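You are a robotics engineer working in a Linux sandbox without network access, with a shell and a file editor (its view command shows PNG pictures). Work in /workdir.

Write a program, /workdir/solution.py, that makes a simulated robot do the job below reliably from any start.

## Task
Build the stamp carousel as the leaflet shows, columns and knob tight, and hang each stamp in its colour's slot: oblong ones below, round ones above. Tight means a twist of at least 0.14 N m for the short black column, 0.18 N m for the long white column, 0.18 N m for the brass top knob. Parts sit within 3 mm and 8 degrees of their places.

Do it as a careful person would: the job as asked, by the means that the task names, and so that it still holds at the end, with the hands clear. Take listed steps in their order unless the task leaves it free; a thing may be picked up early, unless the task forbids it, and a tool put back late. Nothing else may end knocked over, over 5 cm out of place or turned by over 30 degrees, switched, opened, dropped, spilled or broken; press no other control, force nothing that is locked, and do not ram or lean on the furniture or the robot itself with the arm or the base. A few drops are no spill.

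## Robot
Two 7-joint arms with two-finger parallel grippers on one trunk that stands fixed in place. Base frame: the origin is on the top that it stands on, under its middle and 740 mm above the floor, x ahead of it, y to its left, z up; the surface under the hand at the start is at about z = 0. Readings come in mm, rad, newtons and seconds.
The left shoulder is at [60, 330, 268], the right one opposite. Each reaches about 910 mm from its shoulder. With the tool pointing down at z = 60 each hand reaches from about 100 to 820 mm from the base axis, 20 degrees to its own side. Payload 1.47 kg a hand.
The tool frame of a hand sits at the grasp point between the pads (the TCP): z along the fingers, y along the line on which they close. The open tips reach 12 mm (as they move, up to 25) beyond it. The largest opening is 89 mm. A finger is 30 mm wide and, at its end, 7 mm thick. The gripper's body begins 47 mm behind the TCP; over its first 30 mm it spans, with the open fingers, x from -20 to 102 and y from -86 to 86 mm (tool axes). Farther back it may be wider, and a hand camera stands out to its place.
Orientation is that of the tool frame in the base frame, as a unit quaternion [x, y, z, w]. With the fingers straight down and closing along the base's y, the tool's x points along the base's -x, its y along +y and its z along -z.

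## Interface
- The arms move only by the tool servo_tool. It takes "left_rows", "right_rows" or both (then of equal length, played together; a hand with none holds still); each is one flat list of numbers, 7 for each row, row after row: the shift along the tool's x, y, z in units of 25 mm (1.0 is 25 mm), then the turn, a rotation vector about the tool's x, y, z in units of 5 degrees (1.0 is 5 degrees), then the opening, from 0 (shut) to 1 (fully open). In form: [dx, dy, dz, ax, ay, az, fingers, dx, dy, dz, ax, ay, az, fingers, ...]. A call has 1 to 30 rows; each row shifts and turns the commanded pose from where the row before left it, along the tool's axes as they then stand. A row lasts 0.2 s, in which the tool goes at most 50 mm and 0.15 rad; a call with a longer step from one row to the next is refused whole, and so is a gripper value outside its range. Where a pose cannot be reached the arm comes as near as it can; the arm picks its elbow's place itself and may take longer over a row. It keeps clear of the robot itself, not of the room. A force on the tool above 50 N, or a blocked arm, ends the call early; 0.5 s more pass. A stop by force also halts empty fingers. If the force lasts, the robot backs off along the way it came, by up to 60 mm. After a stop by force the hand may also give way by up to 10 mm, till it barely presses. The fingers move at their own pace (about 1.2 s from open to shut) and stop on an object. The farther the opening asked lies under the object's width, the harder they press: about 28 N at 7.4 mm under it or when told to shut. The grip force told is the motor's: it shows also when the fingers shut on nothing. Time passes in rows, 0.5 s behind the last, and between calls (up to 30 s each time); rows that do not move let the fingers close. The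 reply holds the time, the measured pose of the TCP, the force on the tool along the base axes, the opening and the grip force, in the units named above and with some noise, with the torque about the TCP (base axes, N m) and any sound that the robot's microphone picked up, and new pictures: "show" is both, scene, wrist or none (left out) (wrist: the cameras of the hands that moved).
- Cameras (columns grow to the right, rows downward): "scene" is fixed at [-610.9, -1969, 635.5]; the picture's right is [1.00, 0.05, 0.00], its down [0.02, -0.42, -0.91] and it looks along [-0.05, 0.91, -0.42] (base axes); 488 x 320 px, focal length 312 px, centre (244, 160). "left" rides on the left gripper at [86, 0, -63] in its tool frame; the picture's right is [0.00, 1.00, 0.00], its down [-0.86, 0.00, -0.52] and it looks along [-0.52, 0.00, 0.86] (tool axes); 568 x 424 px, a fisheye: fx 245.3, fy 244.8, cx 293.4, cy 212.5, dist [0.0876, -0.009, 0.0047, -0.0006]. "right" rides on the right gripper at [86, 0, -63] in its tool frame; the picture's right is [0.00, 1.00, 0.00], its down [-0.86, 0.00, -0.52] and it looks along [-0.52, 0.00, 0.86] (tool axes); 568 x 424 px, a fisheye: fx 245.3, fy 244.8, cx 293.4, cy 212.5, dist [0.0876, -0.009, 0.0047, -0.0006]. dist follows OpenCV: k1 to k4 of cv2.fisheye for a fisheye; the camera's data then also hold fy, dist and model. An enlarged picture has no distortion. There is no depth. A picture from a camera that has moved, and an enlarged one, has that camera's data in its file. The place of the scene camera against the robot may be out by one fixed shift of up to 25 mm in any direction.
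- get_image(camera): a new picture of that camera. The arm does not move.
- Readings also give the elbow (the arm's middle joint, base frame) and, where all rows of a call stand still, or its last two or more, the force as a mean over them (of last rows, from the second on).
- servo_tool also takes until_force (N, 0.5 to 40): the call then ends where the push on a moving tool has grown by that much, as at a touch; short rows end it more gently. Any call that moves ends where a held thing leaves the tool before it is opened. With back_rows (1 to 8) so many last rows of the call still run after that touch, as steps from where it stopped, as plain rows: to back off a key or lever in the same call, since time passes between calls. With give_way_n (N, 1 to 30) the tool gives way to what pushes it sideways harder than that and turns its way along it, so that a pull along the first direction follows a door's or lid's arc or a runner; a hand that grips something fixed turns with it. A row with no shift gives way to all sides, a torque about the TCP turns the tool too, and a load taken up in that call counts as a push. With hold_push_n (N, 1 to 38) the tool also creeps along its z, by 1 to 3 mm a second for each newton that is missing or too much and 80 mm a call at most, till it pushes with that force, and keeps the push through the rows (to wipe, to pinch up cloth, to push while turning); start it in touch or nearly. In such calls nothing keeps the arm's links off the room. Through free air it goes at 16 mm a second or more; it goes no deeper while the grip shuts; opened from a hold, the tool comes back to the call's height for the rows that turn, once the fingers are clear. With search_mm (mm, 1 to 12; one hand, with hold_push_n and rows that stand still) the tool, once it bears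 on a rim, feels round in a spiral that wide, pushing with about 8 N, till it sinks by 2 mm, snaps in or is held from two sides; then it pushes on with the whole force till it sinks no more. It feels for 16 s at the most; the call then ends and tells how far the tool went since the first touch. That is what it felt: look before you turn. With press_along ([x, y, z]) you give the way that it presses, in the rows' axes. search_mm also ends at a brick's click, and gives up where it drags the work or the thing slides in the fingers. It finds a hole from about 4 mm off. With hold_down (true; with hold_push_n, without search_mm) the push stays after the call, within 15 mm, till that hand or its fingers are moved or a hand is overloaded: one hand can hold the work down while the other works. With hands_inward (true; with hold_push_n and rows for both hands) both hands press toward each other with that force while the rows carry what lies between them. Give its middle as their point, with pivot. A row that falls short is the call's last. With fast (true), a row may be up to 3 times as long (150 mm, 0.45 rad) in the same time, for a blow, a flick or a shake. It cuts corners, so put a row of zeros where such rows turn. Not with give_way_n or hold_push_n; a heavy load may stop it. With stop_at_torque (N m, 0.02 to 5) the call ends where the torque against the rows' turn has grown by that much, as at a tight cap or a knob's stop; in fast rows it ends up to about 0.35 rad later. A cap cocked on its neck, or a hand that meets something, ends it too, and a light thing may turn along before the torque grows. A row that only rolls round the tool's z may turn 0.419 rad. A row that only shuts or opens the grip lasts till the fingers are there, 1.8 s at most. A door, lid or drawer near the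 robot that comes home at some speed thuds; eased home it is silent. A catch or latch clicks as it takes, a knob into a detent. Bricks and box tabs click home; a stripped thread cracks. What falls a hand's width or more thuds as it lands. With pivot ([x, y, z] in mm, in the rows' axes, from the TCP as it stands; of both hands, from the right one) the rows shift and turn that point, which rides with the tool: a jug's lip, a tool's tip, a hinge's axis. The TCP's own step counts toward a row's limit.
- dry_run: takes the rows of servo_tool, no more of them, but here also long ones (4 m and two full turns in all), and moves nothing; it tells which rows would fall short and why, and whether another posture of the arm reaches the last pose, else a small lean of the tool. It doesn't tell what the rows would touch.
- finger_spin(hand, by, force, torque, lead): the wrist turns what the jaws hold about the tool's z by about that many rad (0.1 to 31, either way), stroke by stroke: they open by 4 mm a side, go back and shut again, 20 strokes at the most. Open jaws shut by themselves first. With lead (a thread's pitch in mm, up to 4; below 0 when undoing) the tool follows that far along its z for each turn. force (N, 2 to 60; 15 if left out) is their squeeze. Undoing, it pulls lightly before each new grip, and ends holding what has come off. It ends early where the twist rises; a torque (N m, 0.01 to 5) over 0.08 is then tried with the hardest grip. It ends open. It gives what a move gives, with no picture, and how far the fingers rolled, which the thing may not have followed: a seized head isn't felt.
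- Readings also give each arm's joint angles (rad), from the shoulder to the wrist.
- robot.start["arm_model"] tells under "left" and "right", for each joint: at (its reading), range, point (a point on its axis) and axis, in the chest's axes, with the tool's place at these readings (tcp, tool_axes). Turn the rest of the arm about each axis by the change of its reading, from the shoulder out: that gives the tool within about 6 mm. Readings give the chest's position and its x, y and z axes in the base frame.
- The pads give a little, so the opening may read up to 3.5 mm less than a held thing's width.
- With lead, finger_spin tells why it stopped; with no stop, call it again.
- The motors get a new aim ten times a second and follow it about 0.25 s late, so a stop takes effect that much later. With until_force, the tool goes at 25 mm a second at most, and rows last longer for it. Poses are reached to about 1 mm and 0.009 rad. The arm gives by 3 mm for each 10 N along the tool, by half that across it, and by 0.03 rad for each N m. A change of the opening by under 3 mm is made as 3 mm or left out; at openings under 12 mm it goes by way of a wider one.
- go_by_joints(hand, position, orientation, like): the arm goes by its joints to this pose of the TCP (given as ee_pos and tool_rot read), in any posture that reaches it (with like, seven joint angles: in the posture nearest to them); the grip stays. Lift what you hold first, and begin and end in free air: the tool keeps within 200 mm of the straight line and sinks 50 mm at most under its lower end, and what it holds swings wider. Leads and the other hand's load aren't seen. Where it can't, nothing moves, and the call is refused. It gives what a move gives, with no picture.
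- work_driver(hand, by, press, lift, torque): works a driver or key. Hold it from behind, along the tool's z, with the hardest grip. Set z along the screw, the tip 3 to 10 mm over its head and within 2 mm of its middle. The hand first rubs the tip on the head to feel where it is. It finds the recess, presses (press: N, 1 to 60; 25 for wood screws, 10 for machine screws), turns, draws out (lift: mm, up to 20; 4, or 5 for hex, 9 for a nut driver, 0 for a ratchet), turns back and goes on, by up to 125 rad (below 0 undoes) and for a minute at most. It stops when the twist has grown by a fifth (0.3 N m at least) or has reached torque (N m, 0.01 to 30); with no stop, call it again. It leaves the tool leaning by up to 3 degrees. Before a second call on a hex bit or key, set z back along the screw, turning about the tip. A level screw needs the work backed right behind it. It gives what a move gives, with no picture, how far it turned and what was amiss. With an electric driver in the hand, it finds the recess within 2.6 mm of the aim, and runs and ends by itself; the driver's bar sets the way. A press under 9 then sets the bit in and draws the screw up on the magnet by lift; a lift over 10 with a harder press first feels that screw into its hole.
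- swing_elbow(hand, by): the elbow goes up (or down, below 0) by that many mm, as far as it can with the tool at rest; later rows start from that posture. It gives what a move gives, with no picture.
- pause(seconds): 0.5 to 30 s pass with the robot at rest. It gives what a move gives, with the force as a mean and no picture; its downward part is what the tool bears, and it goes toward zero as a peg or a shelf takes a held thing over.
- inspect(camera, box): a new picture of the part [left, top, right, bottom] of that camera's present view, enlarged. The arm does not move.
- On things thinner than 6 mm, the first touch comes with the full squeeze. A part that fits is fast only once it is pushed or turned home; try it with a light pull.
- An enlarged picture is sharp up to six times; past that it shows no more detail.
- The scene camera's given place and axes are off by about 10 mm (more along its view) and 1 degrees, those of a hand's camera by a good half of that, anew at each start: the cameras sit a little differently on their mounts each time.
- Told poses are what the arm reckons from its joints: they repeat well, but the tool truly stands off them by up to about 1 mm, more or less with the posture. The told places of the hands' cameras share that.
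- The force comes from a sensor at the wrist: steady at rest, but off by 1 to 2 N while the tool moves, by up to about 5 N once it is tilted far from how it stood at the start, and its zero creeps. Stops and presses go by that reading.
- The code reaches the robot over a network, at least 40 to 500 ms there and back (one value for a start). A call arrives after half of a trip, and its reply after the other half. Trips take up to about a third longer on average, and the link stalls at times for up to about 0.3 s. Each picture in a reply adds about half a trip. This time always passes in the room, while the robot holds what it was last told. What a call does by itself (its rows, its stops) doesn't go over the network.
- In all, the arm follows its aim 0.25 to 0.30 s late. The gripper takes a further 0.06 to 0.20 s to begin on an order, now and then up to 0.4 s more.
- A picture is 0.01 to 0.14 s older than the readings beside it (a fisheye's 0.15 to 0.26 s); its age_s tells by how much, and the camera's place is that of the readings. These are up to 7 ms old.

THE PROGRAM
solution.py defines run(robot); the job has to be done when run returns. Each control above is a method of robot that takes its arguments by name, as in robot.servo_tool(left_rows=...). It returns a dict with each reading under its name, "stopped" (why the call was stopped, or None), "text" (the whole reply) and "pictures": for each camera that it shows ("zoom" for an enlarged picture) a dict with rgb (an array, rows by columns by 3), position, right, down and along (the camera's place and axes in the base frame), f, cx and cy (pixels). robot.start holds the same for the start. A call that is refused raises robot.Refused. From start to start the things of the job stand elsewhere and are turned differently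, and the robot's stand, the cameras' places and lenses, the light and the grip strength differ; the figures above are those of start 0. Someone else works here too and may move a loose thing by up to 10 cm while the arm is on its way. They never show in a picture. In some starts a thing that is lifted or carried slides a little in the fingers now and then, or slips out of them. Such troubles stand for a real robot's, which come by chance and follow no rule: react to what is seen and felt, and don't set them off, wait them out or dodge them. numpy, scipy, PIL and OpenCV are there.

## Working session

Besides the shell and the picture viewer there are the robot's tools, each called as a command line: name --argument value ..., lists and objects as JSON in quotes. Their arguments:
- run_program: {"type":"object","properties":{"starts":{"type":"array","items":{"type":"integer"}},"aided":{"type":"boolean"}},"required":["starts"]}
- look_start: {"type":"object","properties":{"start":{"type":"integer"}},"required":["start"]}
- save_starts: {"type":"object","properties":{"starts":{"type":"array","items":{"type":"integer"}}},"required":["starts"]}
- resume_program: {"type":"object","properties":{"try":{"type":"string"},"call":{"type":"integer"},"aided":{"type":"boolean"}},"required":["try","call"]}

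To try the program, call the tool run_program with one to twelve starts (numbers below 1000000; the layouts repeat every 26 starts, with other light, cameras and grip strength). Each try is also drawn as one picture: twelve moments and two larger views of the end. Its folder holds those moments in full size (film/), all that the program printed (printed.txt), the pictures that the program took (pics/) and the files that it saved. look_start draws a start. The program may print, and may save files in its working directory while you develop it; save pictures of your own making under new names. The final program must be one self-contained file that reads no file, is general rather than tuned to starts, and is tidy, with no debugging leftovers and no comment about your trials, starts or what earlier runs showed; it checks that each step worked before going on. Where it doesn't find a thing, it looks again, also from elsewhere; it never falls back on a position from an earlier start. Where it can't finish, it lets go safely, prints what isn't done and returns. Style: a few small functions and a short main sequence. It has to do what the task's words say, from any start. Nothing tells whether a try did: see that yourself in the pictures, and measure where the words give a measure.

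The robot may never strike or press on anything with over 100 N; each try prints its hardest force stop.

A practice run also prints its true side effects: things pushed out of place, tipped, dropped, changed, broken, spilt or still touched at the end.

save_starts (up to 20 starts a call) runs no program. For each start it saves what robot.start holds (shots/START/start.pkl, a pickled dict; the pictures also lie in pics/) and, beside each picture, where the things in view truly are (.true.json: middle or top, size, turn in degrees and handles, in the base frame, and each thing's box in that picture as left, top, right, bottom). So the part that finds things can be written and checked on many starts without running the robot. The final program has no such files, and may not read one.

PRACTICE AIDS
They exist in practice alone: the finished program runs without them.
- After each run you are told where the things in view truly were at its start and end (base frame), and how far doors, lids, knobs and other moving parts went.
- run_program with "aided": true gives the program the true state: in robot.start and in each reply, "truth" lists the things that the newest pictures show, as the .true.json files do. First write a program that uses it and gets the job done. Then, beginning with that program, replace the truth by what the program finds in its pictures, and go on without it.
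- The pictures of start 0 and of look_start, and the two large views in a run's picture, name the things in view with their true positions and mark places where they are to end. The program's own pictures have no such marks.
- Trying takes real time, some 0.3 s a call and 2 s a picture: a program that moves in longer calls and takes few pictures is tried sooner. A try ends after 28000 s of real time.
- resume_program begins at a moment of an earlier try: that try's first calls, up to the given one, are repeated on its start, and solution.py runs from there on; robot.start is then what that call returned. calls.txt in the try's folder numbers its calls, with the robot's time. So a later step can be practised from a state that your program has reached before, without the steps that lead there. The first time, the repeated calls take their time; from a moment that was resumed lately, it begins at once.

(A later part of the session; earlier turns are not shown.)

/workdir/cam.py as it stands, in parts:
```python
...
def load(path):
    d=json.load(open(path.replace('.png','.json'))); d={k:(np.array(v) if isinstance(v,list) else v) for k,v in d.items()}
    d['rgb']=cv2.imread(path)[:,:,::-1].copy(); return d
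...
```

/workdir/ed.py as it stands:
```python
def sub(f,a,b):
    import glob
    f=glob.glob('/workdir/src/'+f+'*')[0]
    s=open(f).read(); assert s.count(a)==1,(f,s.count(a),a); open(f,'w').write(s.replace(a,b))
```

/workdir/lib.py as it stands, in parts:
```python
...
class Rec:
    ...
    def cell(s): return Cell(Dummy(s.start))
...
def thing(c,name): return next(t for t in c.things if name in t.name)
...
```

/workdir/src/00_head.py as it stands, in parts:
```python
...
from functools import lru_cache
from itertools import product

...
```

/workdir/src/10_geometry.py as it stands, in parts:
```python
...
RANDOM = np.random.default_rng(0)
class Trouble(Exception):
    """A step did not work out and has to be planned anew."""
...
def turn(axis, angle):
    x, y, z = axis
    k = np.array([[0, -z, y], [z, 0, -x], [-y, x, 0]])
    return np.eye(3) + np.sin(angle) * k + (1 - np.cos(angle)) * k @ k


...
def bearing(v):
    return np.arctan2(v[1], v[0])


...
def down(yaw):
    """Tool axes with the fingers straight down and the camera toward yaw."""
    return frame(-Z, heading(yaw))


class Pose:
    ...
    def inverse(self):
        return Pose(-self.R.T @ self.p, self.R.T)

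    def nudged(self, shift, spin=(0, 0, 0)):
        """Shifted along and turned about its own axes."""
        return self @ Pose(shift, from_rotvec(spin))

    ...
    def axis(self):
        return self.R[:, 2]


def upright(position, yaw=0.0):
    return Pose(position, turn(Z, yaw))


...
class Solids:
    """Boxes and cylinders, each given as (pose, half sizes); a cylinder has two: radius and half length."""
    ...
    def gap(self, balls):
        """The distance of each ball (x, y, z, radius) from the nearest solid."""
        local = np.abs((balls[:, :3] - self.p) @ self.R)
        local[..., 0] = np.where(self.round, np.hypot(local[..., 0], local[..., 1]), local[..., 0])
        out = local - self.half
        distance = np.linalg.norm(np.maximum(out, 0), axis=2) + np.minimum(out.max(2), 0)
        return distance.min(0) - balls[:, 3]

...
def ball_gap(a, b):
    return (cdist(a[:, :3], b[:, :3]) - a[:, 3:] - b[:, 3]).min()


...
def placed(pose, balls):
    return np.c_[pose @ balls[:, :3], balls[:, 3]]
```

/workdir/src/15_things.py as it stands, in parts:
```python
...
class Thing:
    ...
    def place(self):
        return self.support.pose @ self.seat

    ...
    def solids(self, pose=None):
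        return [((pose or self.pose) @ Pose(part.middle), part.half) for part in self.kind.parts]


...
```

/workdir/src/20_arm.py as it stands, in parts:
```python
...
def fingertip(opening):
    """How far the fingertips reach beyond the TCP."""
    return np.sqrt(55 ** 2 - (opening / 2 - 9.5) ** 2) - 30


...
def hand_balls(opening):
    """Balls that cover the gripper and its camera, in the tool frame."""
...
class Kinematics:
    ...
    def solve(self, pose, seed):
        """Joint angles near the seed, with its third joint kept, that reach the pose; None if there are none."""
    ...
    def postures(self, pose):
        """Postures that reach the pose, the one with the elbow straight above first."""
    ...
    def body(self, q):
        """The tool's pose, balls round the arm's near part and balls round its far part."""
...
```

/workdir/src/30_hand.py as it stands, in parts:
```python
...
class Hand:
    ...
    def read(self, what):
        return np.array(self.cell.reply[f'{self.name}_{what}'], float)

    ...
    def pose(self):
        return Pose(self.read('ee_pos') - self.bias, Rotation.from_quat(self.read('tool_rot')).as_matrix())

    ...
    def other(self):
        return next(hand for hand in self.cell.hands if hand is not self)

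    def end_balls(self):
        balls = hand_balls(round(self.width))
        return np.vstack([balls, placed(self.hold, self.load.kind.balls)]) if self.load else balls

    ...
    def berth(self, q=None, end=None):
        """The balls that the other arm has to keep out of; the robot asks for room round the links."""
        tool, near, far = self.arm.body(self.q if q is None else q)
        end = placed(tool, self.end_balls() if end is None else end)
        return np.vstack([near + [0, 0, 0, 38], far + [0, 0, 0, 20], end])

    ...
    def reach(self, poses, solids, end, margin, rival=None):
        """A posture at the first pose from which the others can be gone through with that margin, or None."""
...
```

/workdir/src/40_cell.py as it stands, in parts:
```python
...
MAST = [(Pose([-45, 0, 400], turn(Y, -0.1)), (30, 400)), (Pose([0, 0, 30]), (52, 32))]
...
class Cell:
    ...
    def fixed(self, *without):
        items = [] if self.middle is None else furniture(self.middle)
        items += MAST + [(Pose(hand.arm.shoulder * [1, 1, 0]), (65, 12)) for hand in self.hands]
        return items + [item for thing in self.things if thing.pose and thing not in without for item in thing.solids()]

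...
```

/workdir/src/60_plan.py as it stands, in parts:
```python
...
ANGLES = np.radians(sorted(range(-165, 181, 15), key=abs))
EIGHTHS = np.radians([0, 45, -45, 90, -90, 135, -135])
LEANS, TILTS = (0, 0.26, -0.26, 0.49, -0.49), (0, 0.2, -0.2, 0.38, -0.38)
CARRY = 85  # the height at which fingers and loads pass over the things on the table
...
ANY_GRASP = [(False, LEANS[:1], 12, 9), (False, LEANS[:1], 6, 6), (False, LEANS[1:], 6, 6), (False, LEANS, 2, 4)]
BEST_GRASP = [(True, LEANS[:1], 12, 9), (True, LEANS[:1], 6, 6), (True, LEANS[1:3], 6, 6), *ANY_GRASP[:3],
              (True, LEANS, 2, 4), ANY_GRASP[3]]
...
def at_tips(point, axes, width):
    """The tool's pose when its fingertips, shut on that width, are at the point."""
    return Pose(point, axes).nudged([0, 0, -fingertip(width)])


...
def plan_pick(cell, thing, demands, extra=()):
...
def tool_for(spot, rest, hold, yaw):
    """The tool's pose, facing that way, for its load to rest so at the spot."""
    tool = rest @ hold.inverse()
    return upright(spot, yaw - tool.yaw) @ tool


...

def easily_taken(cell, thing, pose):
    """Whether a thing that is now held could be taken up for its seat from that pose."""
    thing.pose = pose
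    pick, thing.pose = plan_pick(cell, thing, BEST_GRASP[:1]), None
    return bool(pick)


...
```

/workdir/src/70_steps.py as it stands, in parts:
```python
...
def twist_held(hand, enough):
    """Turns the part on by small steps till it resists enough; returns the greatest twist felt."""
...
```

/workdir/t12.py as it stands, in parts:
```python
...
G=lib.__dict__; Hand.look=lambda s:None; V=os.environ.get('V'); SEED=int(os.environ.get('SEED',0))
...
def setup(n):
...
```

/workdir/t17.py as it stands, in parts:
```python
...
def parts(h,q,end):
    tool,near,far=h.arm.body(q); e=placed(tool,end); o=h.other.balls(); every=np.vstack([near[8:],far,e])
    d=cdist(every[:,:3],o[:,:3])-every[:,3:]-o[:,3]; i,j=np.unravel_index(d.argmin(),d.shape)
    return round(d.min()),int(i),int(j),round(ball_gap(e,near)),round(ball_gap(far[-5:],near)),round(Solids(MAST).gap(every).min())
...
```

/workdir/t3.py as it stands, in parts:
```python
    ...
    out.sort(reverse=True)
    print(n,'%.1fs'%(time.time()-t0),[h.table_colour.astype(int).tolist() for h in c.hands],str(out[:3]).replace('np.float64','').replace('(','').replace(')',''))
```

resume_program --try "023_start7" --call 201

```text
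start 7: the program ran to its end; ended at 734 s after 144 calls; force stops 0; side effects: car orange oblong is still touched; picture: runs/025_start7/film.png
truly, at the start (base frame, mm): large slotted disc middle [257.0, 354.0, 8.0], turned 84.0 degrees; red oblong stamp middle [430.0, -187.0, 33.0], turned -13.0 degrees; orange oblong stamp middle [194.0, 87.0, 33.0], turned 25.0 degrees; yellow oblong stamp middle [246.0, -180.0, 33.0], turned -168.0 degrees; green oblong stamp middle [167.0, -26.0, 33.0], turned 60.0 degrees; teal oblong stamp middle [407.0, -381.0, 33.0], turned 60.0 degrees; blue oblong stamp middle [122.0, -171.0, 33.0], turned -80.0 degrees; purple oblong stamp middle [213.0, -99.0, 33.0], turned -13.0 degrees; black oblong stamp middle [421.0, -468.0, 33.0], turned -19.0 degrees; small slotted disc middle [535.0, 352.0, 8.0], turned -98.0 degrees; red round stamp middle [340.0, -368.0, 33.0], turned 26.0 degrees; white round stamp middle [192.0, -433.0, 33.0], turned -32.0 degrees; green round stamp middle [268.0, -273.0, 33.0], turned 70.0 degrees; yellow round stamp middle [468.0, -72.0, 33.0], turned -145.0 degrees; blue round stamp middle [199.0, -255.0, 33.0], turned -146.0 degrees; black round stamp middle [429.0, -319.0, 33.0], turned 55.0 degrees
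truly, at the end (base frame, mm): large slotted disc middle [318.0, 12.0, 94.0], turned 59.0 degrees; red oblong stamp middle [356.0, 76.0, 79.0], turned 150.0 degrees; orange oblong stamp middle [270.0, 473.0, 319.0], turned 125.0 degrees; yellow oblong stamp middle [246.0, -180.0, 33.0], turned -168.0 degrees; green oblong stamp middle [167.0, -26.0, 33.0], turned 60.0 degrees; teal oblong stamp middle [407.0, -381.0, 33.0], turned 60.0 degrees; blue oblong stamp middle [122.0, -171.0, 33.0], turned -80.0 degrees; purple oblong stamp middle [213.0, -99.0, 33.0], turned -13.0 degrees; small slotted disc middle [535.0, 352.0, 8.0], turned -98.0 degrees; white round stamp middle [192.0, -433.0, 33.0], turned -32.0 degrees; green round stamp middle [268.0, -273.0, 33.0], turned 70.0 degrees; yellow round stamp middle [468.0, -72.0, 33.0], turned -145.0 degrees; blue round stamp middle [199.0, -255.0, 33.0], turned -146.0 degrees; black round stamp middle [429.0, -319.0, 33.0], turned 55.0 degrees; long white column middle [318.0, 12.0, 151.0], turned 118.0 degrees; brass top knob middle [281.0, -127.0, 15.0], turned -157.0 degrees
```

```bash
cd /workdir && grep "^# X" runs/025_start7/log.txt | cut -c9- | paste - - - ; grep "^# P\|REFUSED\|Error" runs/025_start7/log.txt | cut -c1-260
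```

```text
 -0.4 T 0.35 disc 59.9	 -1.4 T 0.39 disc 59.7	 -2.4 T 0.36 disc 59.3
 -3.7 T 0.41 disc 59.1	 -4.9 T 0.34 disc 58.9	 -6.1 T 0.32 disc 58.6
 -6.1 T -0.13 disc 58.8	 -4.9 T -0.19 disc 59.9	 -3.9 T -0.20 disc 60.8
 -2.6 T -0.20 disc 62.0	 -1.5 T -0.22 disc 62.9	 -0.2 T -0.21 disc 64.2
 0.9 T -0.21 disc 65.2	 2.0 T -0.21 disc 66.1	 3.1 T -0.20 disc 66.8
 4.4 T -0.19 disc 68.1	 5.5 T -0.19 disc 69.1	 6.8 T -0.18 disc 70.1
 7.9 T -0.18 disc 71.1	 8.9 T -0.17 disc 72.1	 10.4 T -0.16 disc 73.4
 11.2 T -0.14 disc 74.2	 10.1 T 0.18 disc 73.1	 8.4 T 0.18 disc 71.3
 7.0 T 0.18 disc 69.9	 5.4 T 0.20 disc 68.3	 3.5 T 0.20 disc 66.6
 1.5 T 0.21 disc 64.7	 0.0 T 0.24 disc 63.4	 -1.5 T 0.23 disc 61.9
 -3.3 T 0.21 disc 60.3	 -5.1 T 0.32 disc 59.9	 -6.8 T 0.32 disc 59.7
 -8.7 T 0.32 disc 59.5		
# P [330, -330, 130] 180 [ 232.4 -329.5  129.6] rival 300 (5,11) end 9 wrist 38 mast 131 (5) q[-0.35, -1.23, 0.43, 3.1, 0.42, 1.27, 2.8] e arm can: row 9 (row 9: the arm would meet the robot's body; short by 4.0 mm and 0.0 rad)
# P [330, -330, 130] 90 [ 192.6 -330.3  130. ] rival 468 (57,6) end 13 wrist 13 mast 268 (53) q[0.52, -1.68, -0.57, 3.16, -0.57, 1.66, -1.04] rm can: row 13 (row 13: the arm would meet the robot's body; short by 10.0 mm and 0.0 rad)
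# P [330, -330, 130] 0 [ 205.  -329.4  129.8] rival 322 (5,11) end 40 wrist 23 mast 146 (6) q[-0.33, -1.47, 0.41, 3.16, 0.41, 1.45, -0.34] rm can: row 12 (row 12: the arm would meet the robot's body; short by 10.0 mm and 0.0 rad)
# P [330, -330, 220] 180 [ 233.9 -329.6  219.8] rival 268 (5,11) end 2 wrist 100 mast 94 (5) q[-0.5, -1.26, 0.35, 2.85, 0.33, 1.53, 2.74] e arm can: row 9 (row 9: the arm would meet the robot's body; short by 6.0 mm and 0.0 rad)
# P [330, -330, 220] 90 [ 196.2 -329.7  219.4] rival 422 (5,11) end 17 wrist 86 mast 244 (0) q[0.03, -1.38, -0.01, 2.91, -0.01, 1.61, -1.54] rm can: row 13 (row 13: the arm would meet the robot's body; short by 11.0 mm and 0.0 rad)
# P [330, -330, 220] 0 [ 174.6 -330.2  219.6] rival 415 (12,12) end 35 wrist 70 mast 242 (0) q[0.0, -1.5, 0.0, 2.93, 0.0, 1.71, 0.0] rm can: row 15 (row 15: the arm would meet the robot's body; short by 11.0 mm and 0.0 rad)
# P no start [225, 165, 135] 135
# P [225, 165, 135] 75 [191.  199.  135.1] rival 37 (52,6) end 413 wrist 299 mast 115 (8) q[1.26, 0.35, 0.08, 1.87, -0.03, 0.92, 0.04]  the arm can: row 5 (row 5: the arm would meet the other arm; short by 9.0 mm and 0.0 rad)
# P [225, 165, 135] 45 [189.  201.4 135.5] rival 31 (52,6) end 414 wrist 299 mast 111 (8) q[1.3, 0.35, 0.04, 1.86, -0.02, 0.93, 0.56]  the arm can: row 5 (row 5: the arm would meet the other arm; short by 6.0 mm and 0.0 rad)
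# P [225, 165, 225] 45 [203.  187.4 225.2] rival 37 (50,6) end 403 wrist 299 mast 123 (8) q[1.25, 0.23, 0.06, 1.76, -0.01, 1.15, 0.52] the arm can: row 4 (row 4: the arm would meet the other arm; short by 11.0 mm and 0.0 rad)
# P [160, -70, 135] 180 [ 73.3 -33.4 134.8] rival 198 (13,12) end 177 wrist 141 mast -22 (34) q[1.35, -0.47, 0.18, 2.77, 0.11, 0.84, -1.7]  arm can: row 9 (row 9: the arm would meet the robot's body; short by 12.0 mm and 0.0 rad)
# P [160, -70, 135] -90 [ 51.8 -23.3 135.3] rival 181 (13,12) end 136 wrist 147 mast -10 (31) q[1.3, -0.45, 0.31, 2.74, 0.17, 0.84, 3.03] rm can: row 11 (row 11: the arm would meet the robot's body; short by 12.0 mm and 0.0 rad)
```

```bash
cd /workdir && cat shots/*/pics/*.true.json | python3 -c "
import sys,re,collections
print(collections.Counter(re.findall(r'\"name\": \"([^\"]*)\"',sys.stdin.read())))" | cut -c1-1500; python3 -c "
import pickle;s=pickle.load(open('shots/5/start.pkl','rb'));print(s['arm_model']['left']['range'])"; cat exp_base.py | head -20; ls v | head -40
```

```text
Counter({'large slotted disc': 198, 'red oblong stamp': 198, 'orange oblong stamp': 198, 'yellow oblong stamp': 198, 'black oblong stamp': 198, 'small slotted disc': 198, 'blue round stamp': 198, 'green oblong stamp': 195, 'red round stamp': 195, 'yellow round stamp': 195, 'teal oblong stamp': 192, 'white round stamp': 192, 'green round stamp': 192, 'black round stamp': 192, 'purple oblong stamp': 189, 'blue oblong stamp': 177, 'short black column': 36, 'long white column': 15, 'brass top knob': 6, 'carousel leaflet': 3, 'carousel foot': 3})
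[[-3.05433, 3.05433], [-2.02458, 2.05949], [-3.05433, 3.05433], [-0.05236, 3.15905], [-3.05433, 3.05433], [-1.65806, 3.10669], [-3.05433, 3.05433]]
class Kind: pass
class Thing: pass
COL=Thing(); COL.kind=Kind(); COL.kind.balls=ball_row([0,0,8],[0,0,75],14,5)
class Cell:
    def __init__(s,robot):
        s.robot=robot; s.reply=dict(robot.start)
        st=_pickle.load(open('/workdir/shots/1/start.pkl','rb')); s.reply['arm_model']=st['arm_model']
        s.hands=[Hand(s,'left'),Hand(s,'right')]; s.top=35
        for h in s.hands:
            h.opening=0 if h.read('gripper_force')>10 else h.width
    def call(s,name,**k):
        r=getattr(s.robot,name)(**k)
        if 'left_ee_pos' in r: s.reply=r
        return r
    def solids(s):
        B=np.array([318,111,0.])
        it=[(Pose([0,0,-500]),(2000,2000,500)),(Pose(B+[928,0,0]),(500,2000,2000)),(Pose(B+[0,1092,0]),(2000,500,2000)),(Pose(B+[450,-1092,0]),(500,500,2000)),
            (Pose(B+[214,-18,0],turn(Y,.35)).nudged([0,0,150]),(4,215,152)),(Pose([-20,0,400]),(65,400)),(Pose(B),(92,s.top)),(Pose([300,-200,0]),(220,310,66))]
        return Solids(it)
def go(h,pose,margin=3):
H.pkl
a.png
b.png
leaf.png
m1.png
m1.txt
m2.txt
t1.png
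t2.png
```

```bash
cd /workdir && python3 - <<'E'
import glob,json
for f in glob.glob('shots/*/pics/*.true.json'):
    for t in json.load(open(f))['things']:
        if t['name'] in('carousel foot','carousel leaflet'): print(f,t)
E
```

```text
shots/31/pics/000_scene.true.json {'name': 'carousel leaflet', 'centre': [482.0, 142.0, 133.0], 'size': [420.0, 193.0, 265.0], 'yaw': -90.0, 'tilt': 0, 'foot_top_z': [0.0, 265.0], 'box': [246, 31, 290, 68]}
shots/31/pics/000_scene.true.json {'name': 'carousel foot', 'centre': [168.0, 162.0, 17.0], 'size': [150.0, 150.0, 33.0], 'yaw': -90.0, 'tilt': 0, 'foot_top_z': [0.0, 33.0]}
shots/31/pics/000_right.true.json {'name': 'carousel leaflet', 'centre': [482.0, 142.0, 133.0], 'size': [420.0, 193.0, 265.0], 'yaw': -90.0, 'tilt': 0, 'foot_top_z': [0.0, 265.0], 'box': [205, 84, 595, 338]}
shots/31/pics/000_right.true.json {'name': 'carousel foot', 'centre': [168.0, 162.0, 17.0], 'size': [150.0, 150.0, 33.0], 'yaw': -90.0, 'tilt': 0, 'foot_top_z': [0.0, 33.0], 'box': [354, -91, 501, 10]}
shots/31/pics/000_left.true.json {'name': 'carousel leaflet', 'centre': [482.0, 142.0, 133.0], 'size': [420.0, 193.0, 265.0], 'yaw': -90.0, 'tilt': 0, 'foot_top_z': [0.0, 265.0], 'box': [-10, 104, 232, 360]}
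shots/31/pics/000_left.true.json {'name': 'carousel foot', 'centre': [168.0, 162.0, 17.0], 'size': [150.0, 150.0, 33.0], 'yaw': -90.0, 'tilt': 0, 'foot_top_z': [0.0, 33.0], 'box': [8, -73, 147, 64]}
```

View /workdir/v/leaf.png

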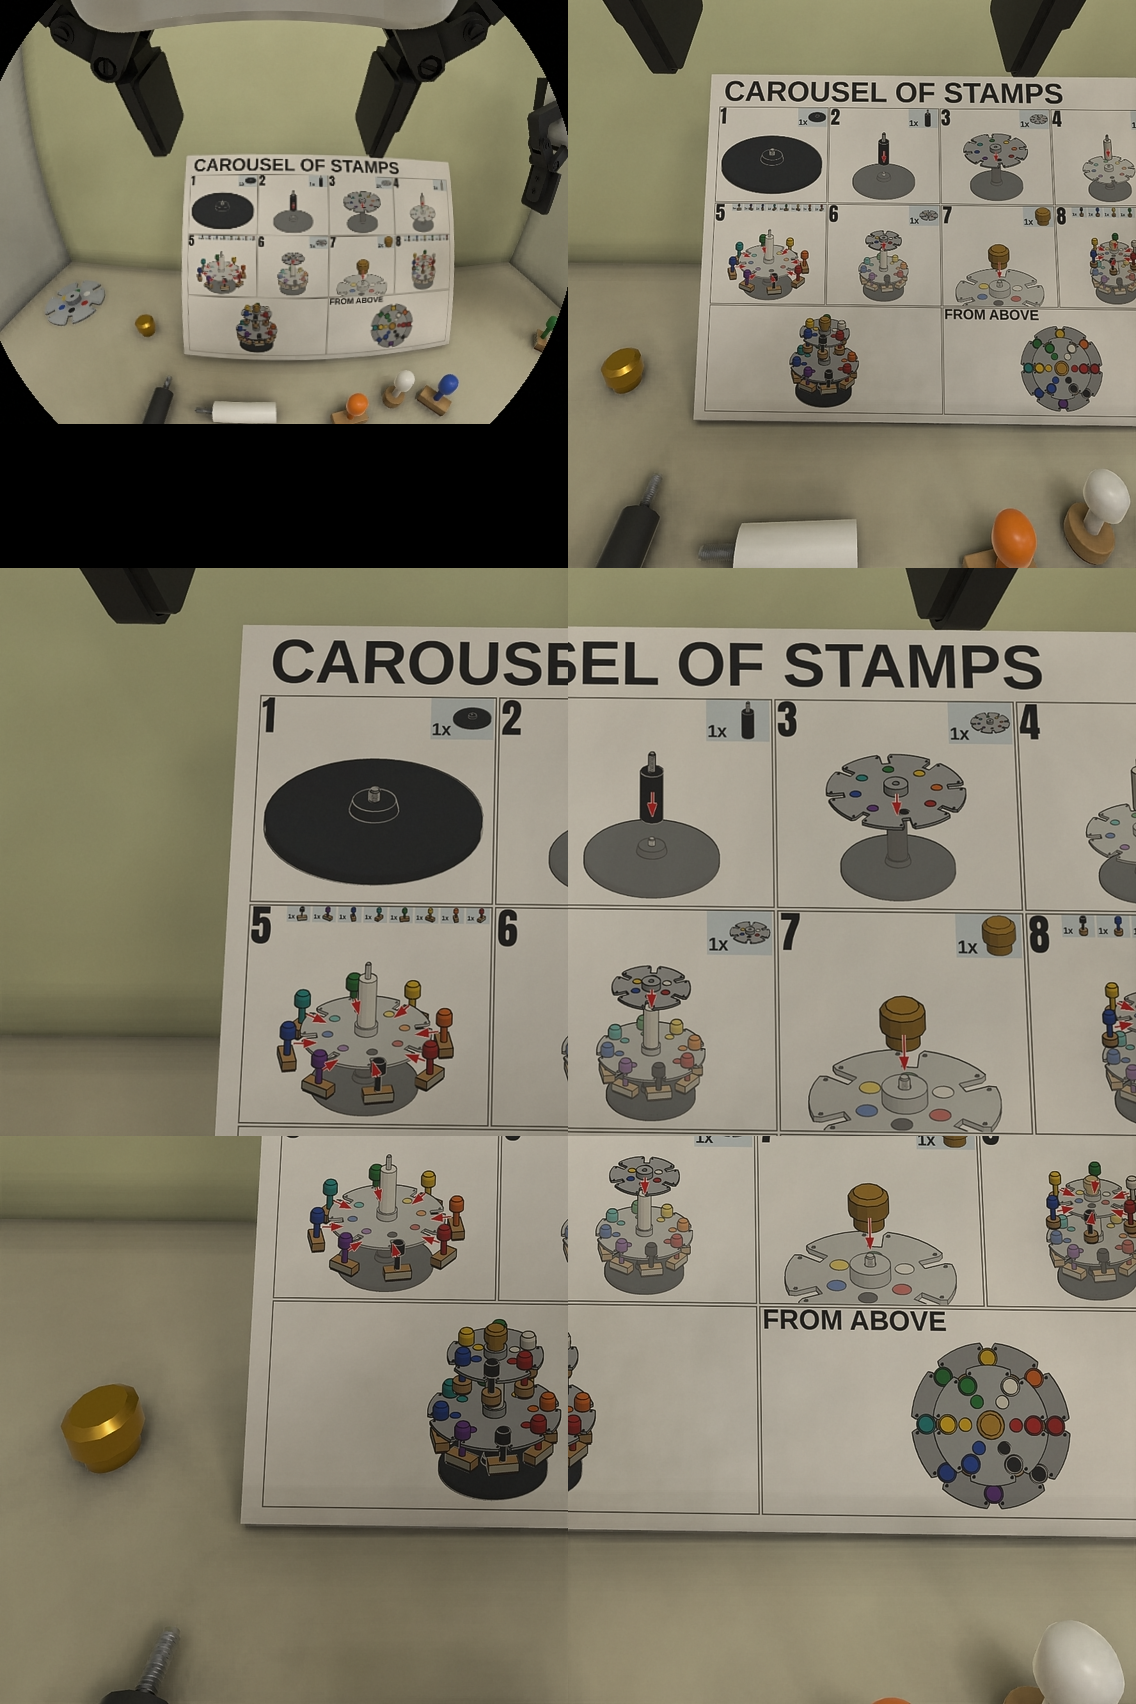

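```bash
cd /workdir && python3 - <<'E'
from ed import sub
sub('30',"""        return min(solids.gap(every).min(), ball_gap(every, rival), Solids(MAST).gap(every[:-len(end)]).min() - 20,
                   ball_gap(end, near) - 20, ball_gap(far[-5:], near) - 5)
""","""        return min(solids.gap(every).min(), ball_gap(every, rival), ball_gap(np.vstack([far[-5:], end]), near) - 16)
""")
sub('30',"near + [0, 0, 0, 38], far + [0, 0, 0, 20]","near + [0, 0, 0, 35], far + [0, 0, 0, 20]")
sub('20',"if 170 < reach and","if 125 < reach and")
sub('15',"base, Pose(86 * Z))","base, upright(86 * Z, -np.pi / 2), keyed=True)")
sub('70',"twist_held(hand, thing.twist + 0.06) > thing.twist + 0.02","twist_held(hand, 0.3) > thing.twist + 0.03")
E
cat > t18.py <<'E'
from t12 import *
import sys
for n in map(int,sys.argv[1:]):
  m,c=setup(n)
  for t in c.things[1:]: t.pose=None
  for yaw in(-90,):
   for out in(48,36):
    G['way_in']=lambda t:[out*t.place.R[:,0]+45*Z,min(out,30)*t.place.R[:,0]+14*Z,14*Z]
    for t in c.things[1:]: t.pose=None
    c.things[2].seat=upright(86*Z,np.radians(yaw)); o=[]
    for t in c.things[1:]:
        if t.hangs:
            ok={}
            for h in c.hands:
                for lean in LEANS:
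                    k=0
                    for a in ANGLES:
                        tool=t.place@at_tips([0,0,44+15*abs(np.sin(lean))],down(a)@turn(Y,lean),22)
                        k+=h.reach([tool+s for s in G['way_in'](t)]+[tool],c.solids(t,t.support),hand_balls(31),5) is not None
                    ok[h.name[0]+'%.0f'%np.degrees(lean)]=k
            if ok['l0']+ok['r0']<6: o.append(f"{t.name[:9]}@{np.degrees(t.place.yaw):.0f} "+str({k:v for k,v in ok.items() if v}))
        t.pose=t.place
    print(n,yaw,out,*o,sep='\n   ')
E
python3 t18.py 5 11 2>&1 | cut -c1-170
```

```text
5
   -90
   48
   teal oblo@90 {'l-15': 1, 'l-28': 4}
   blue oblo@135 {}
   purple ob@180 {'l15': 4, 'l-15': 6, 'l28': 4, 'l-28': 4}
   yellow ro@90 {'l0': 4, 'l15': 3, 'l-15': 5, 'l28': 1, 'l-28': 1}
   blue roun@150 {'l15': 1, 'l-15': 4, 'l28': 1, 'l-28': 1}
5
   -90
   36
   teal oblo@90 {'l-15': 1, 'l28': 2, 'l-28': 4}
   blue oblo@135 {}
   purple ob@180 {'l15': 4, 'l-15': 6, 'l28': 4, 'l-28': 4}
   blue roun@150 {'l0': 5, 'l15': 1, 'l-15': 4, 'l28': 1, 'l-28': 1}
11
   -90
   48
11
   -90
   36
```

```bash
cd /workdir && cat > t19.py <<'E'
from t12 import *
m,c=setup(5); h=c.hands[0]
for yaw in(-90,-85,-80):
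  for t in c.things[1:]: t.pose=None
  c.things[2].seat=upright(86*Z,np.radians(yaw))
  for t in c.things[1:]:
    if t.name.startswith(('blue obl','teal obl')):
      for out in(48,36):
        res=[]; sol=c.solids(t,t.support); end=hand_balls(31); o=t.place.R[:,0]
        for lean,a in product((0,.26,-.26,.49,-.49,.62,-.62),ANGLES):
            tool=t.place@at_tips([0,0,44+15*abs(np.sin(lean))],down(a)@turn(Y,lean),22)
            way=[tool+out*o+45*Z,tool+28*o+14*Z,tool+14*Z,tool]
            for q in h.arm.postures(way[0]):
                g=[]; sw=q[2]
                for p in way:
                    q=h.arm.solve(p,q)
                    if q is None: break
                    tl,near,far=h.arm.body(q); e=placed(tl,end)
                    g.append((sol.gap(np.vstack([near[8:],far,e])).min(),ball_gap(e,near)-16,ball_gap(far[-5:],near)-16))
                else:
                    g=np.array(g).min(0); res.append((round(g.min()),g.round().tolist(),round(np.degrees(lean)),round(np.degrees(a)),round(sw,1)))
        print(yaw,t.name[:4],out,*[str(r[1:]).replace('np.float64','') for r in sorted(res,key=lambda r:-r[0])[:3]])
    t.pose=t.place
E
python3 t19.py
```

```text
-90 teal 48 ([15.0, 25.0, 30.0], -15, -75, (0.0)) ([14.0, 31.0, 85.0], -28, -90, (0.0)) ([14.0, 31.0, 75.0], -28, -90, (0.5))
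-90 teal 36 ([15.0, 28.0, 30.0], -15, -75, (0.0)) ([14.0, 35.0, 85.0], -28, -90, (0.0)) ([14.0, 35.0, 76.0], -28, -90, (0.5))
-90 blue 48 ([0.0, 2.0, 34.0], -15, 135, (0.0)) ([-1.0, 7.0, 35.0], -15, 150, (0.0)) ([-2.0, -3.0, 58.0], -28, 105, (0.0))
-90 blue 36 ([4.0, 7.0, 79.0], -36, 105, (0.0)) ([4.0, 7.0, 65.0], -36, 105, (0.5)) ([4.0, 7.0, 60.0], -36, 105, (-0.5))
-85 teal 48 ([14.0, 20.0, 75.0], -28, -90, (0.0)) ([14.0, 20.0, 63.0], -28, -90, (0.5)) ([14.0, 20.0, 62.0], -28, -90, (-0.5))
-85 teal 36 ([15.0, 14.0, 22.0], -15, -75, (0.0)) ([14.0, 25.0, 75.0], -28, -90, (0.0)) ([14.0, 25.0, 65.0], -28, -90, (0.5))
-85 blue 48 ([4.0, 5.0, 87.0], -36, 105, (0.0)) ([4.0, 5.0, 71.0], -36, 105, (0.5)) ([4.0, 5.0, 66.0], -36, 105, (-0.5))
-85 blue 36 ([20.0, 10.0, 76.0], -36, 90, (0.0)) ([20.0, 10.0, 61.0], -36, 90, (0.5)) ([20.0, 10.0, 60.0], -36, 90, (-0.5))
-80 teal 48 ([14.0, 10.0, 64.0], -28, -90, (0.0)) ([14.0, 10.0, 50.0], -28, -90, (0.5)) ([14.0, 10.0, 52.0], -28, -90, (-0.5))
-80 teal 36 ([14.0, 17.0, 64.0], -28, -90, (0.0)) ([14.0, 17.0, 54.0], -28, -90, (0.5)) ([14.0, 17.0, 52.0], -28, -90, (-0.5))
-80 blue 48 ([12.0, 12.0, 89.0], -36, 90, (0.0)) ([12.0, 12.0, 73.0], -36, 90, (0.5)) ([12.0, 12.0, 70.0], -36, 90, (-0.5))
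-80 blue 36 ([26.0, 15.0, 67.0], -36, 75, (0.0)) ([26.0, 15.0, 51.0], -36, 75, (0.5)) ([26.0, 15.0, 60.0], -36, 75, (-0.5))
```

```bash
cd /workdir && python3 - <<'E'
from ed import sub
sub('60',"LEANS, TILTS = (0, 0.26, -0.26, 0.49, -0.49), (0","LEANS, TILTS = (0, 0.26, -0.26, 0.47, -0.47, 0.62, -0.62), (0")
sub('60',"(True, LEANS[1:3], 6, 6), *ANY_GRASP[:3]","(True, LEANS[1:], 6, 6), *ANY_GRASP[:3]")
sub('60',"""            height = kind.tips + 15 * abs(np.sin(lean))
            if height < kind.height - 5:
                yield at_tips(pose @ [0, 0, height], down(wish + angle) @ turn(Y, lean), kind.width), kind.width
""","""            aside = 14 * np.sin(lean)  # brings the thing toward the fingers' lower corners
            point = pose @ [0, 0, kind.tips + (15 - abs(aside)) * abs(np.sin(lean))]
            yield at_tips(point, down(wish + angle) @ turn(Y, lean), kind.width).nudged(aside * X), kind.width
""")
sub('60',"plan_seat(cell, hand, thing, pick.hold):","plan_seat(cell, hand, thing, pick.hold, [min(margin, 8)]):")
sub('60',"""    return [48 * out + 45 * Z, 30 * out + 14 * Z, 14 * Z] if thing.hangs else [50 * Z]
""","""    mouth = (26 + thing.kind.parts[0].half[0]) * out + 14 * Z
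    return [mouth + 31 * Z, mouth, 14 * Z] if thing.hangs else [50 * Z]
""")
sub('60','''def plan_seat(cell, hand, thing, hold):
    """The posture and pose from which a hand can seat a thing that it holds so, or None."""
    if -hold.axis[2] < np.cos(0.08 if thing.twist else 0.3):
        return None
''','''def held_well(thing, hold):
    """Whether a part to be screwed on is held along its axis, and any other part well above what it will rest on."""
    if thing.twist:
        return -hold.axis[2] > np.cos(0.08)
    corners = hold.inverse() @ [(x, 0, fingertip(thing.kind.width)) for x in (-15, 15)]
    return -hold.axis[2] > 0.75 and corners[:, 2].min() > thing.kind.tips - 2.5


def plan_seat(cell, hand, thing, hold, margins=(8, 1)):
    """The posture and pose from which a hand can seat a thing that it holds so, or None."""
    if not held_well(thing, hold):
        return None
''')
sub('60',"    for angle in ANGLES[:1 if thing.keyed else 13]:","    for margin, angle in product(margins, ANGLES[:1 if thing.keyed else None]):")
sub('60',"hand.reach(way, solids, end, 5 if thing.hangs else 8)","hand.reach(way, solids, end, margin)")
sub('15',"upright(86 * Z, -np.pi / 2)","upright(86 * Z, np.radians(-88))")
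E
cat > mk.sh <<'E'
(python3 t12.py 0 1 2 3 4 6 7 8 9 10 11 12 13 14 > v/m1.txt &  python3 t12.py 5 15 16 17 18 19 20 21 22 23 24 25 > v/m2.txt; wait); cut -c1-${1:-170} v/m1.txt v/m2.txt
E
sh mk.sh
```

```text
0 OK  99 472 18s Lgrob DOWN Lbrkn/l36/p6 DOWN Ryero/l27/p6
1 OK  97 486 22s Lshbl/p6 Lorob DOWN Rrero DOWN Rpuob/l27/p6 Lbrkn/l27/p6 DOWN Rgrro/l15/p6 Lblro/l15/p6 Rblro/l15/p6
2 OK  86 466 11s Lblob DOWN Lblro DOWN Rwhro/l15/p6 Ryero/l15/p6 Rblro/l27/p6
3 OK  86 442 11s Lshbl/l36/p6 Ryero DOWN Llowh/l11/p6
4 OK  103 518 15s Lshbl/l19/p6 DOWN Lyeob DOWN Lblro DOWN Lblob DOWN Rreob DOWN Rgrob/l27/p6
6 OK  85 430 10s Rblro/l15/p6
7 OK  83 440 16s Lladi/l15/p6 Llowh/l11 Rblob/l15/p6 Lbrkn/l15/p6 DOWN Rwhro/l15/p6 Rblro/l15/p6
8 OK  87 434 12s Lladi/l15/p6 Rblob/l15/p6 Rrero/l15/p6 Rblro/l15/p6
9 OK  90 451 16s Lshbl/l11 Lgrro DOWN Lladi/l15/p6 Llowh/l11/p6 Ryero/l15/p6 Lblro/p6
10 OK  90 453 14s Lshbl/l22/p4 Lteob DOWN Lgrob DOWN Lorob DOWN
11 OK  98 504 24s Lorob DOWN Rblob DOWN Lyeob DOWN Lladi/l15/p6 Llowh/l11 Lblob/l27/p6 Rbrkn/p6 Rwhro/l15/p6
12 OK  83 431 10s Rblob DOWN Lladi/l15/p6 Lpuob/p6
13 OK  92 445 19s Rreob/l15/p6 Rgrro/l15/p6
14 OK 1 84 456 8s Lgrob DOWN Ryeob DOWN Lladi/l15/p6 Rreob/l27/p6
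5 FAIL long white column  52 300 286s Lpuob/l15/p6 DOWN Lrero DOWN Lladi/l15/p6 Llowh/l11 > DOWN Rlowh DOWN DOWN DOWN DOWN DOWN
15 OK  78 426 15s Ryero DOWN Lladi/l15/p6 Llowh/l19/p6 Rpuob/l27/p6 Rwhro/l15/p6 Rblro/l27/p6
16 OK  81 440 15s Rblro DOWN Lladi/l15/p6 Rorob/l27/p6 Rgrob/l15/p6 Rwhro/l15/p6
17 OK 4 91 467 17s Lshbl/l11 Lteob DOWN Lwhro DOWN Rblob/l15/p6 Lbrkn/l27/p6 DOWN Rblro/l15/p6
18 OK  96 475 19s Lshbl/l15/p6 Lorob DOWN Lpuob DOWN Llowh/l15/p6 DOWN Lrero/p6 Ryero/l15/p6
19 OK  96 484 17s Lblob DOWN Rblob DOWN Lbrkn/l27/p6 DOWN Rgrro/l15/p6
20 OK  87 437 11s Lshbl/l11 Rblro DOWN Llowh/l11 Ryeob/l27/p6
21 OK  94 489 22s Lblob DOWN Lladi/l15/p6 Llowh/l11/p6 DOWN Llowh/l11 Rorob/l15/p6 Rgrob/l27/p6 DOWN
22 OK  90 435 11s Lladi/l15/p6 Ryeob/l15/p6 Rpuob/l15/p6
23 OK  89 464 18s Lladi/l15/p6 Llowh/l15/p6 DOWN Rgrob/l27/p6 Rwhro/l27/p6
24 OK  97 456 11s Rshbl/l11 Rrero DOWN Rladi/p6 Rwhro/l15/p6
25 OK  93 461 17s Lshbl/l19/p6 Rgrob DOWN Rblro DOWN Rreob/l27/p6 Lorob/l15/p6 Lbrkn/p6
```

```bash
cd /workdir && cat > t19.py <<'E'
from t12 import *
m,c=setup(5)
for t in c.things[1:]: t.pose=None
for t in c.things[1:]:
    if t.twist:
      for h in c.hands:
        sol=c.solids(t,t.support); end=hand_balls(t.kind.width+9); rival=h.other.berth(h.other.rest)
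        for up in(50,0):
          o=[]
          for a in np.radians(range(0,360,45)):
            tool=t.place@at_tips([0,0,t.kind.tips+up],down(a),t.kind.width); best=None
            for q in h.arm.postures(tool):
                tl,near,far=h.arm.body(q); e=placed(tl,end); ev=np.vstack([near[8:],far,e])
                g=[sol.gap(ev).min(),ball_gap(ev,rival),ball_gap(e,near)-16,ball_gap(far[-5:],near)-16]
                if best is None or min(g)>min(best): best=g
            o.append('-' if best is None else '%d%s'%(min(best),'srew'[np.argmin(best)]))
          print(t.name[:5],h.name,up,*o)
    t.pose=t.place
print([h.rest for h in c.hands])
E
python3 t19.py; V=1 timeout 100 python3 t12.py 5 | head -30 | tr '\n' ' ' | cut -c1-600
```

```text
short left 50 50w 50w 37w 23e 50w 50w 50w 50w
short left 0 12w 12w 12w 12w 12w 12w 12w 12w
short right 50 20r 19r -16r -21r 20r 19r 28r 28r
short right 0 24r 24r 11r 4r 24r 24r 24r 24r
long  left 50 88e 94s 70e 65e 34e 29e 61e 65e
long  left 0 45s 45s 45s 45s 32e 24e 45s 45s
long  right 50 13r 20r 9r 8r -22r -24r 9r 8r
long  right 0 26r 27r 17r 16r -26r -28r 17r 16r
brass left 50 57s 57s 57s 57s 53e 49e 57s 57s
brass left 0 18s 18s 18s 18s 18s 18s 18s 18s
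brass right 50 10r 10r 10r 10r 2r -12r -2r 10r
brass right 0 13r 18s 8r 7r -22r -23r 8r 7r
[array([-1. , -0.8,  0. ,  2.3,  0. ,  1.6,  0. ]), array([ 0.2, -0.8,  0. ,  2.3,  0. ,  1.6,  0. ])]
```

```bash
cd /workdir && python3 - <<'E'
import re
f='src/60_plan.py'; s=open(f).read(); i=s.index('def easily_taken(')
s=s[:i]+'''def free_spots(cell, hand, radius, enough):
    """Spots on the table, at least 40 mm apart; roomy ones that both arms reach come first."""
    spots = cell.middle + np.mgrid[-175:176:25, -500:501:25, 0:1].reshape(3, -1).T
    taken = Solids(cell.fixed()[1:] + [(cell.base.pose, (135, 50))])
    room = taken.gap(np.c_[spots + 8 * Z, np.full(len(spots), radius)])
    reaches = cdist(spots[:, :2], [other.arm.shoulder[:2] for other in cell.hands])
    costs = (4 * (np.abs(reaches - 445) - 175).clip(0).sum(1) - 6 * room.clip(None, enough)
             + np.linalg.norm(spots - hand.pose.p, axis=1) / 4 + RANDOM.uniform(0, 40, len(spots)))
    while room.max() > 8:
        spot = spots[np.argmin(np.where(room > 8, costs, np.inf))]
        room[np.linalg.norm(spots - spot, axis=1) < 40] = 0
        yield spot


def ways_down(cell, hand):
    """Postures above, and the tool's poses at, spots where a hand can put its load down standing or as it lay."""
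    kind, standing = hand.load.kind, hand.hold.axis[2] < -0.75
    rest = Pose() if standing else hand.load.last_seen - hand.load.last_seen @ [0, 0, kind.height / 2] * [1, 1, 0]
    solids, end = cell.solids(), np.vstack([hand_balls(round(hand.width + 14)), hand.end_balls()])
    for spot in free_spots(cell, hand, *((kind.radius, 50) if standing else (kind.height / 2, 100))):
        for angle in EIGHTHS:
            tool = tool_for(spot, rest, hand.hold, bearing(spot - hand.arm.shoulder) + angle)
            posture = hand.reach([tool + CARRY * Z, tool + CARRY / 2 * Z, tool + 2 * Z], solids, end, 8)
            if posture is not None:
                yield posture, tool
                if standing:
                    break


def plan_set_down(cell, hand):
    """A way to put the load down, if possible so that it can be taken straight to its seat from there."""
    thing, ways = hand.load, list(islice(ways_down(cell, hand), 40))
    for posture, tool in ways if thing.support.seated else ():
        thing.pose = tool @ hand.hold
        pick, thing.pose = plan_pick(cell, thing, BEST_GRASP[1:3]), None
        if pick:
            return posture, tool
    if not ways:
        raise Trouble(f'there is no room to put the {thing.name} down')
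    return ways[0]


'''
open(f,'w').write(s)
from ed import sub
sub('00','from itertools import product','from itertools import islice, product')
E
V=1 timeout 500 python3 t12.py 5 | tr '\n' ' ' | cut -c1-900
```

```text
(no output)
```

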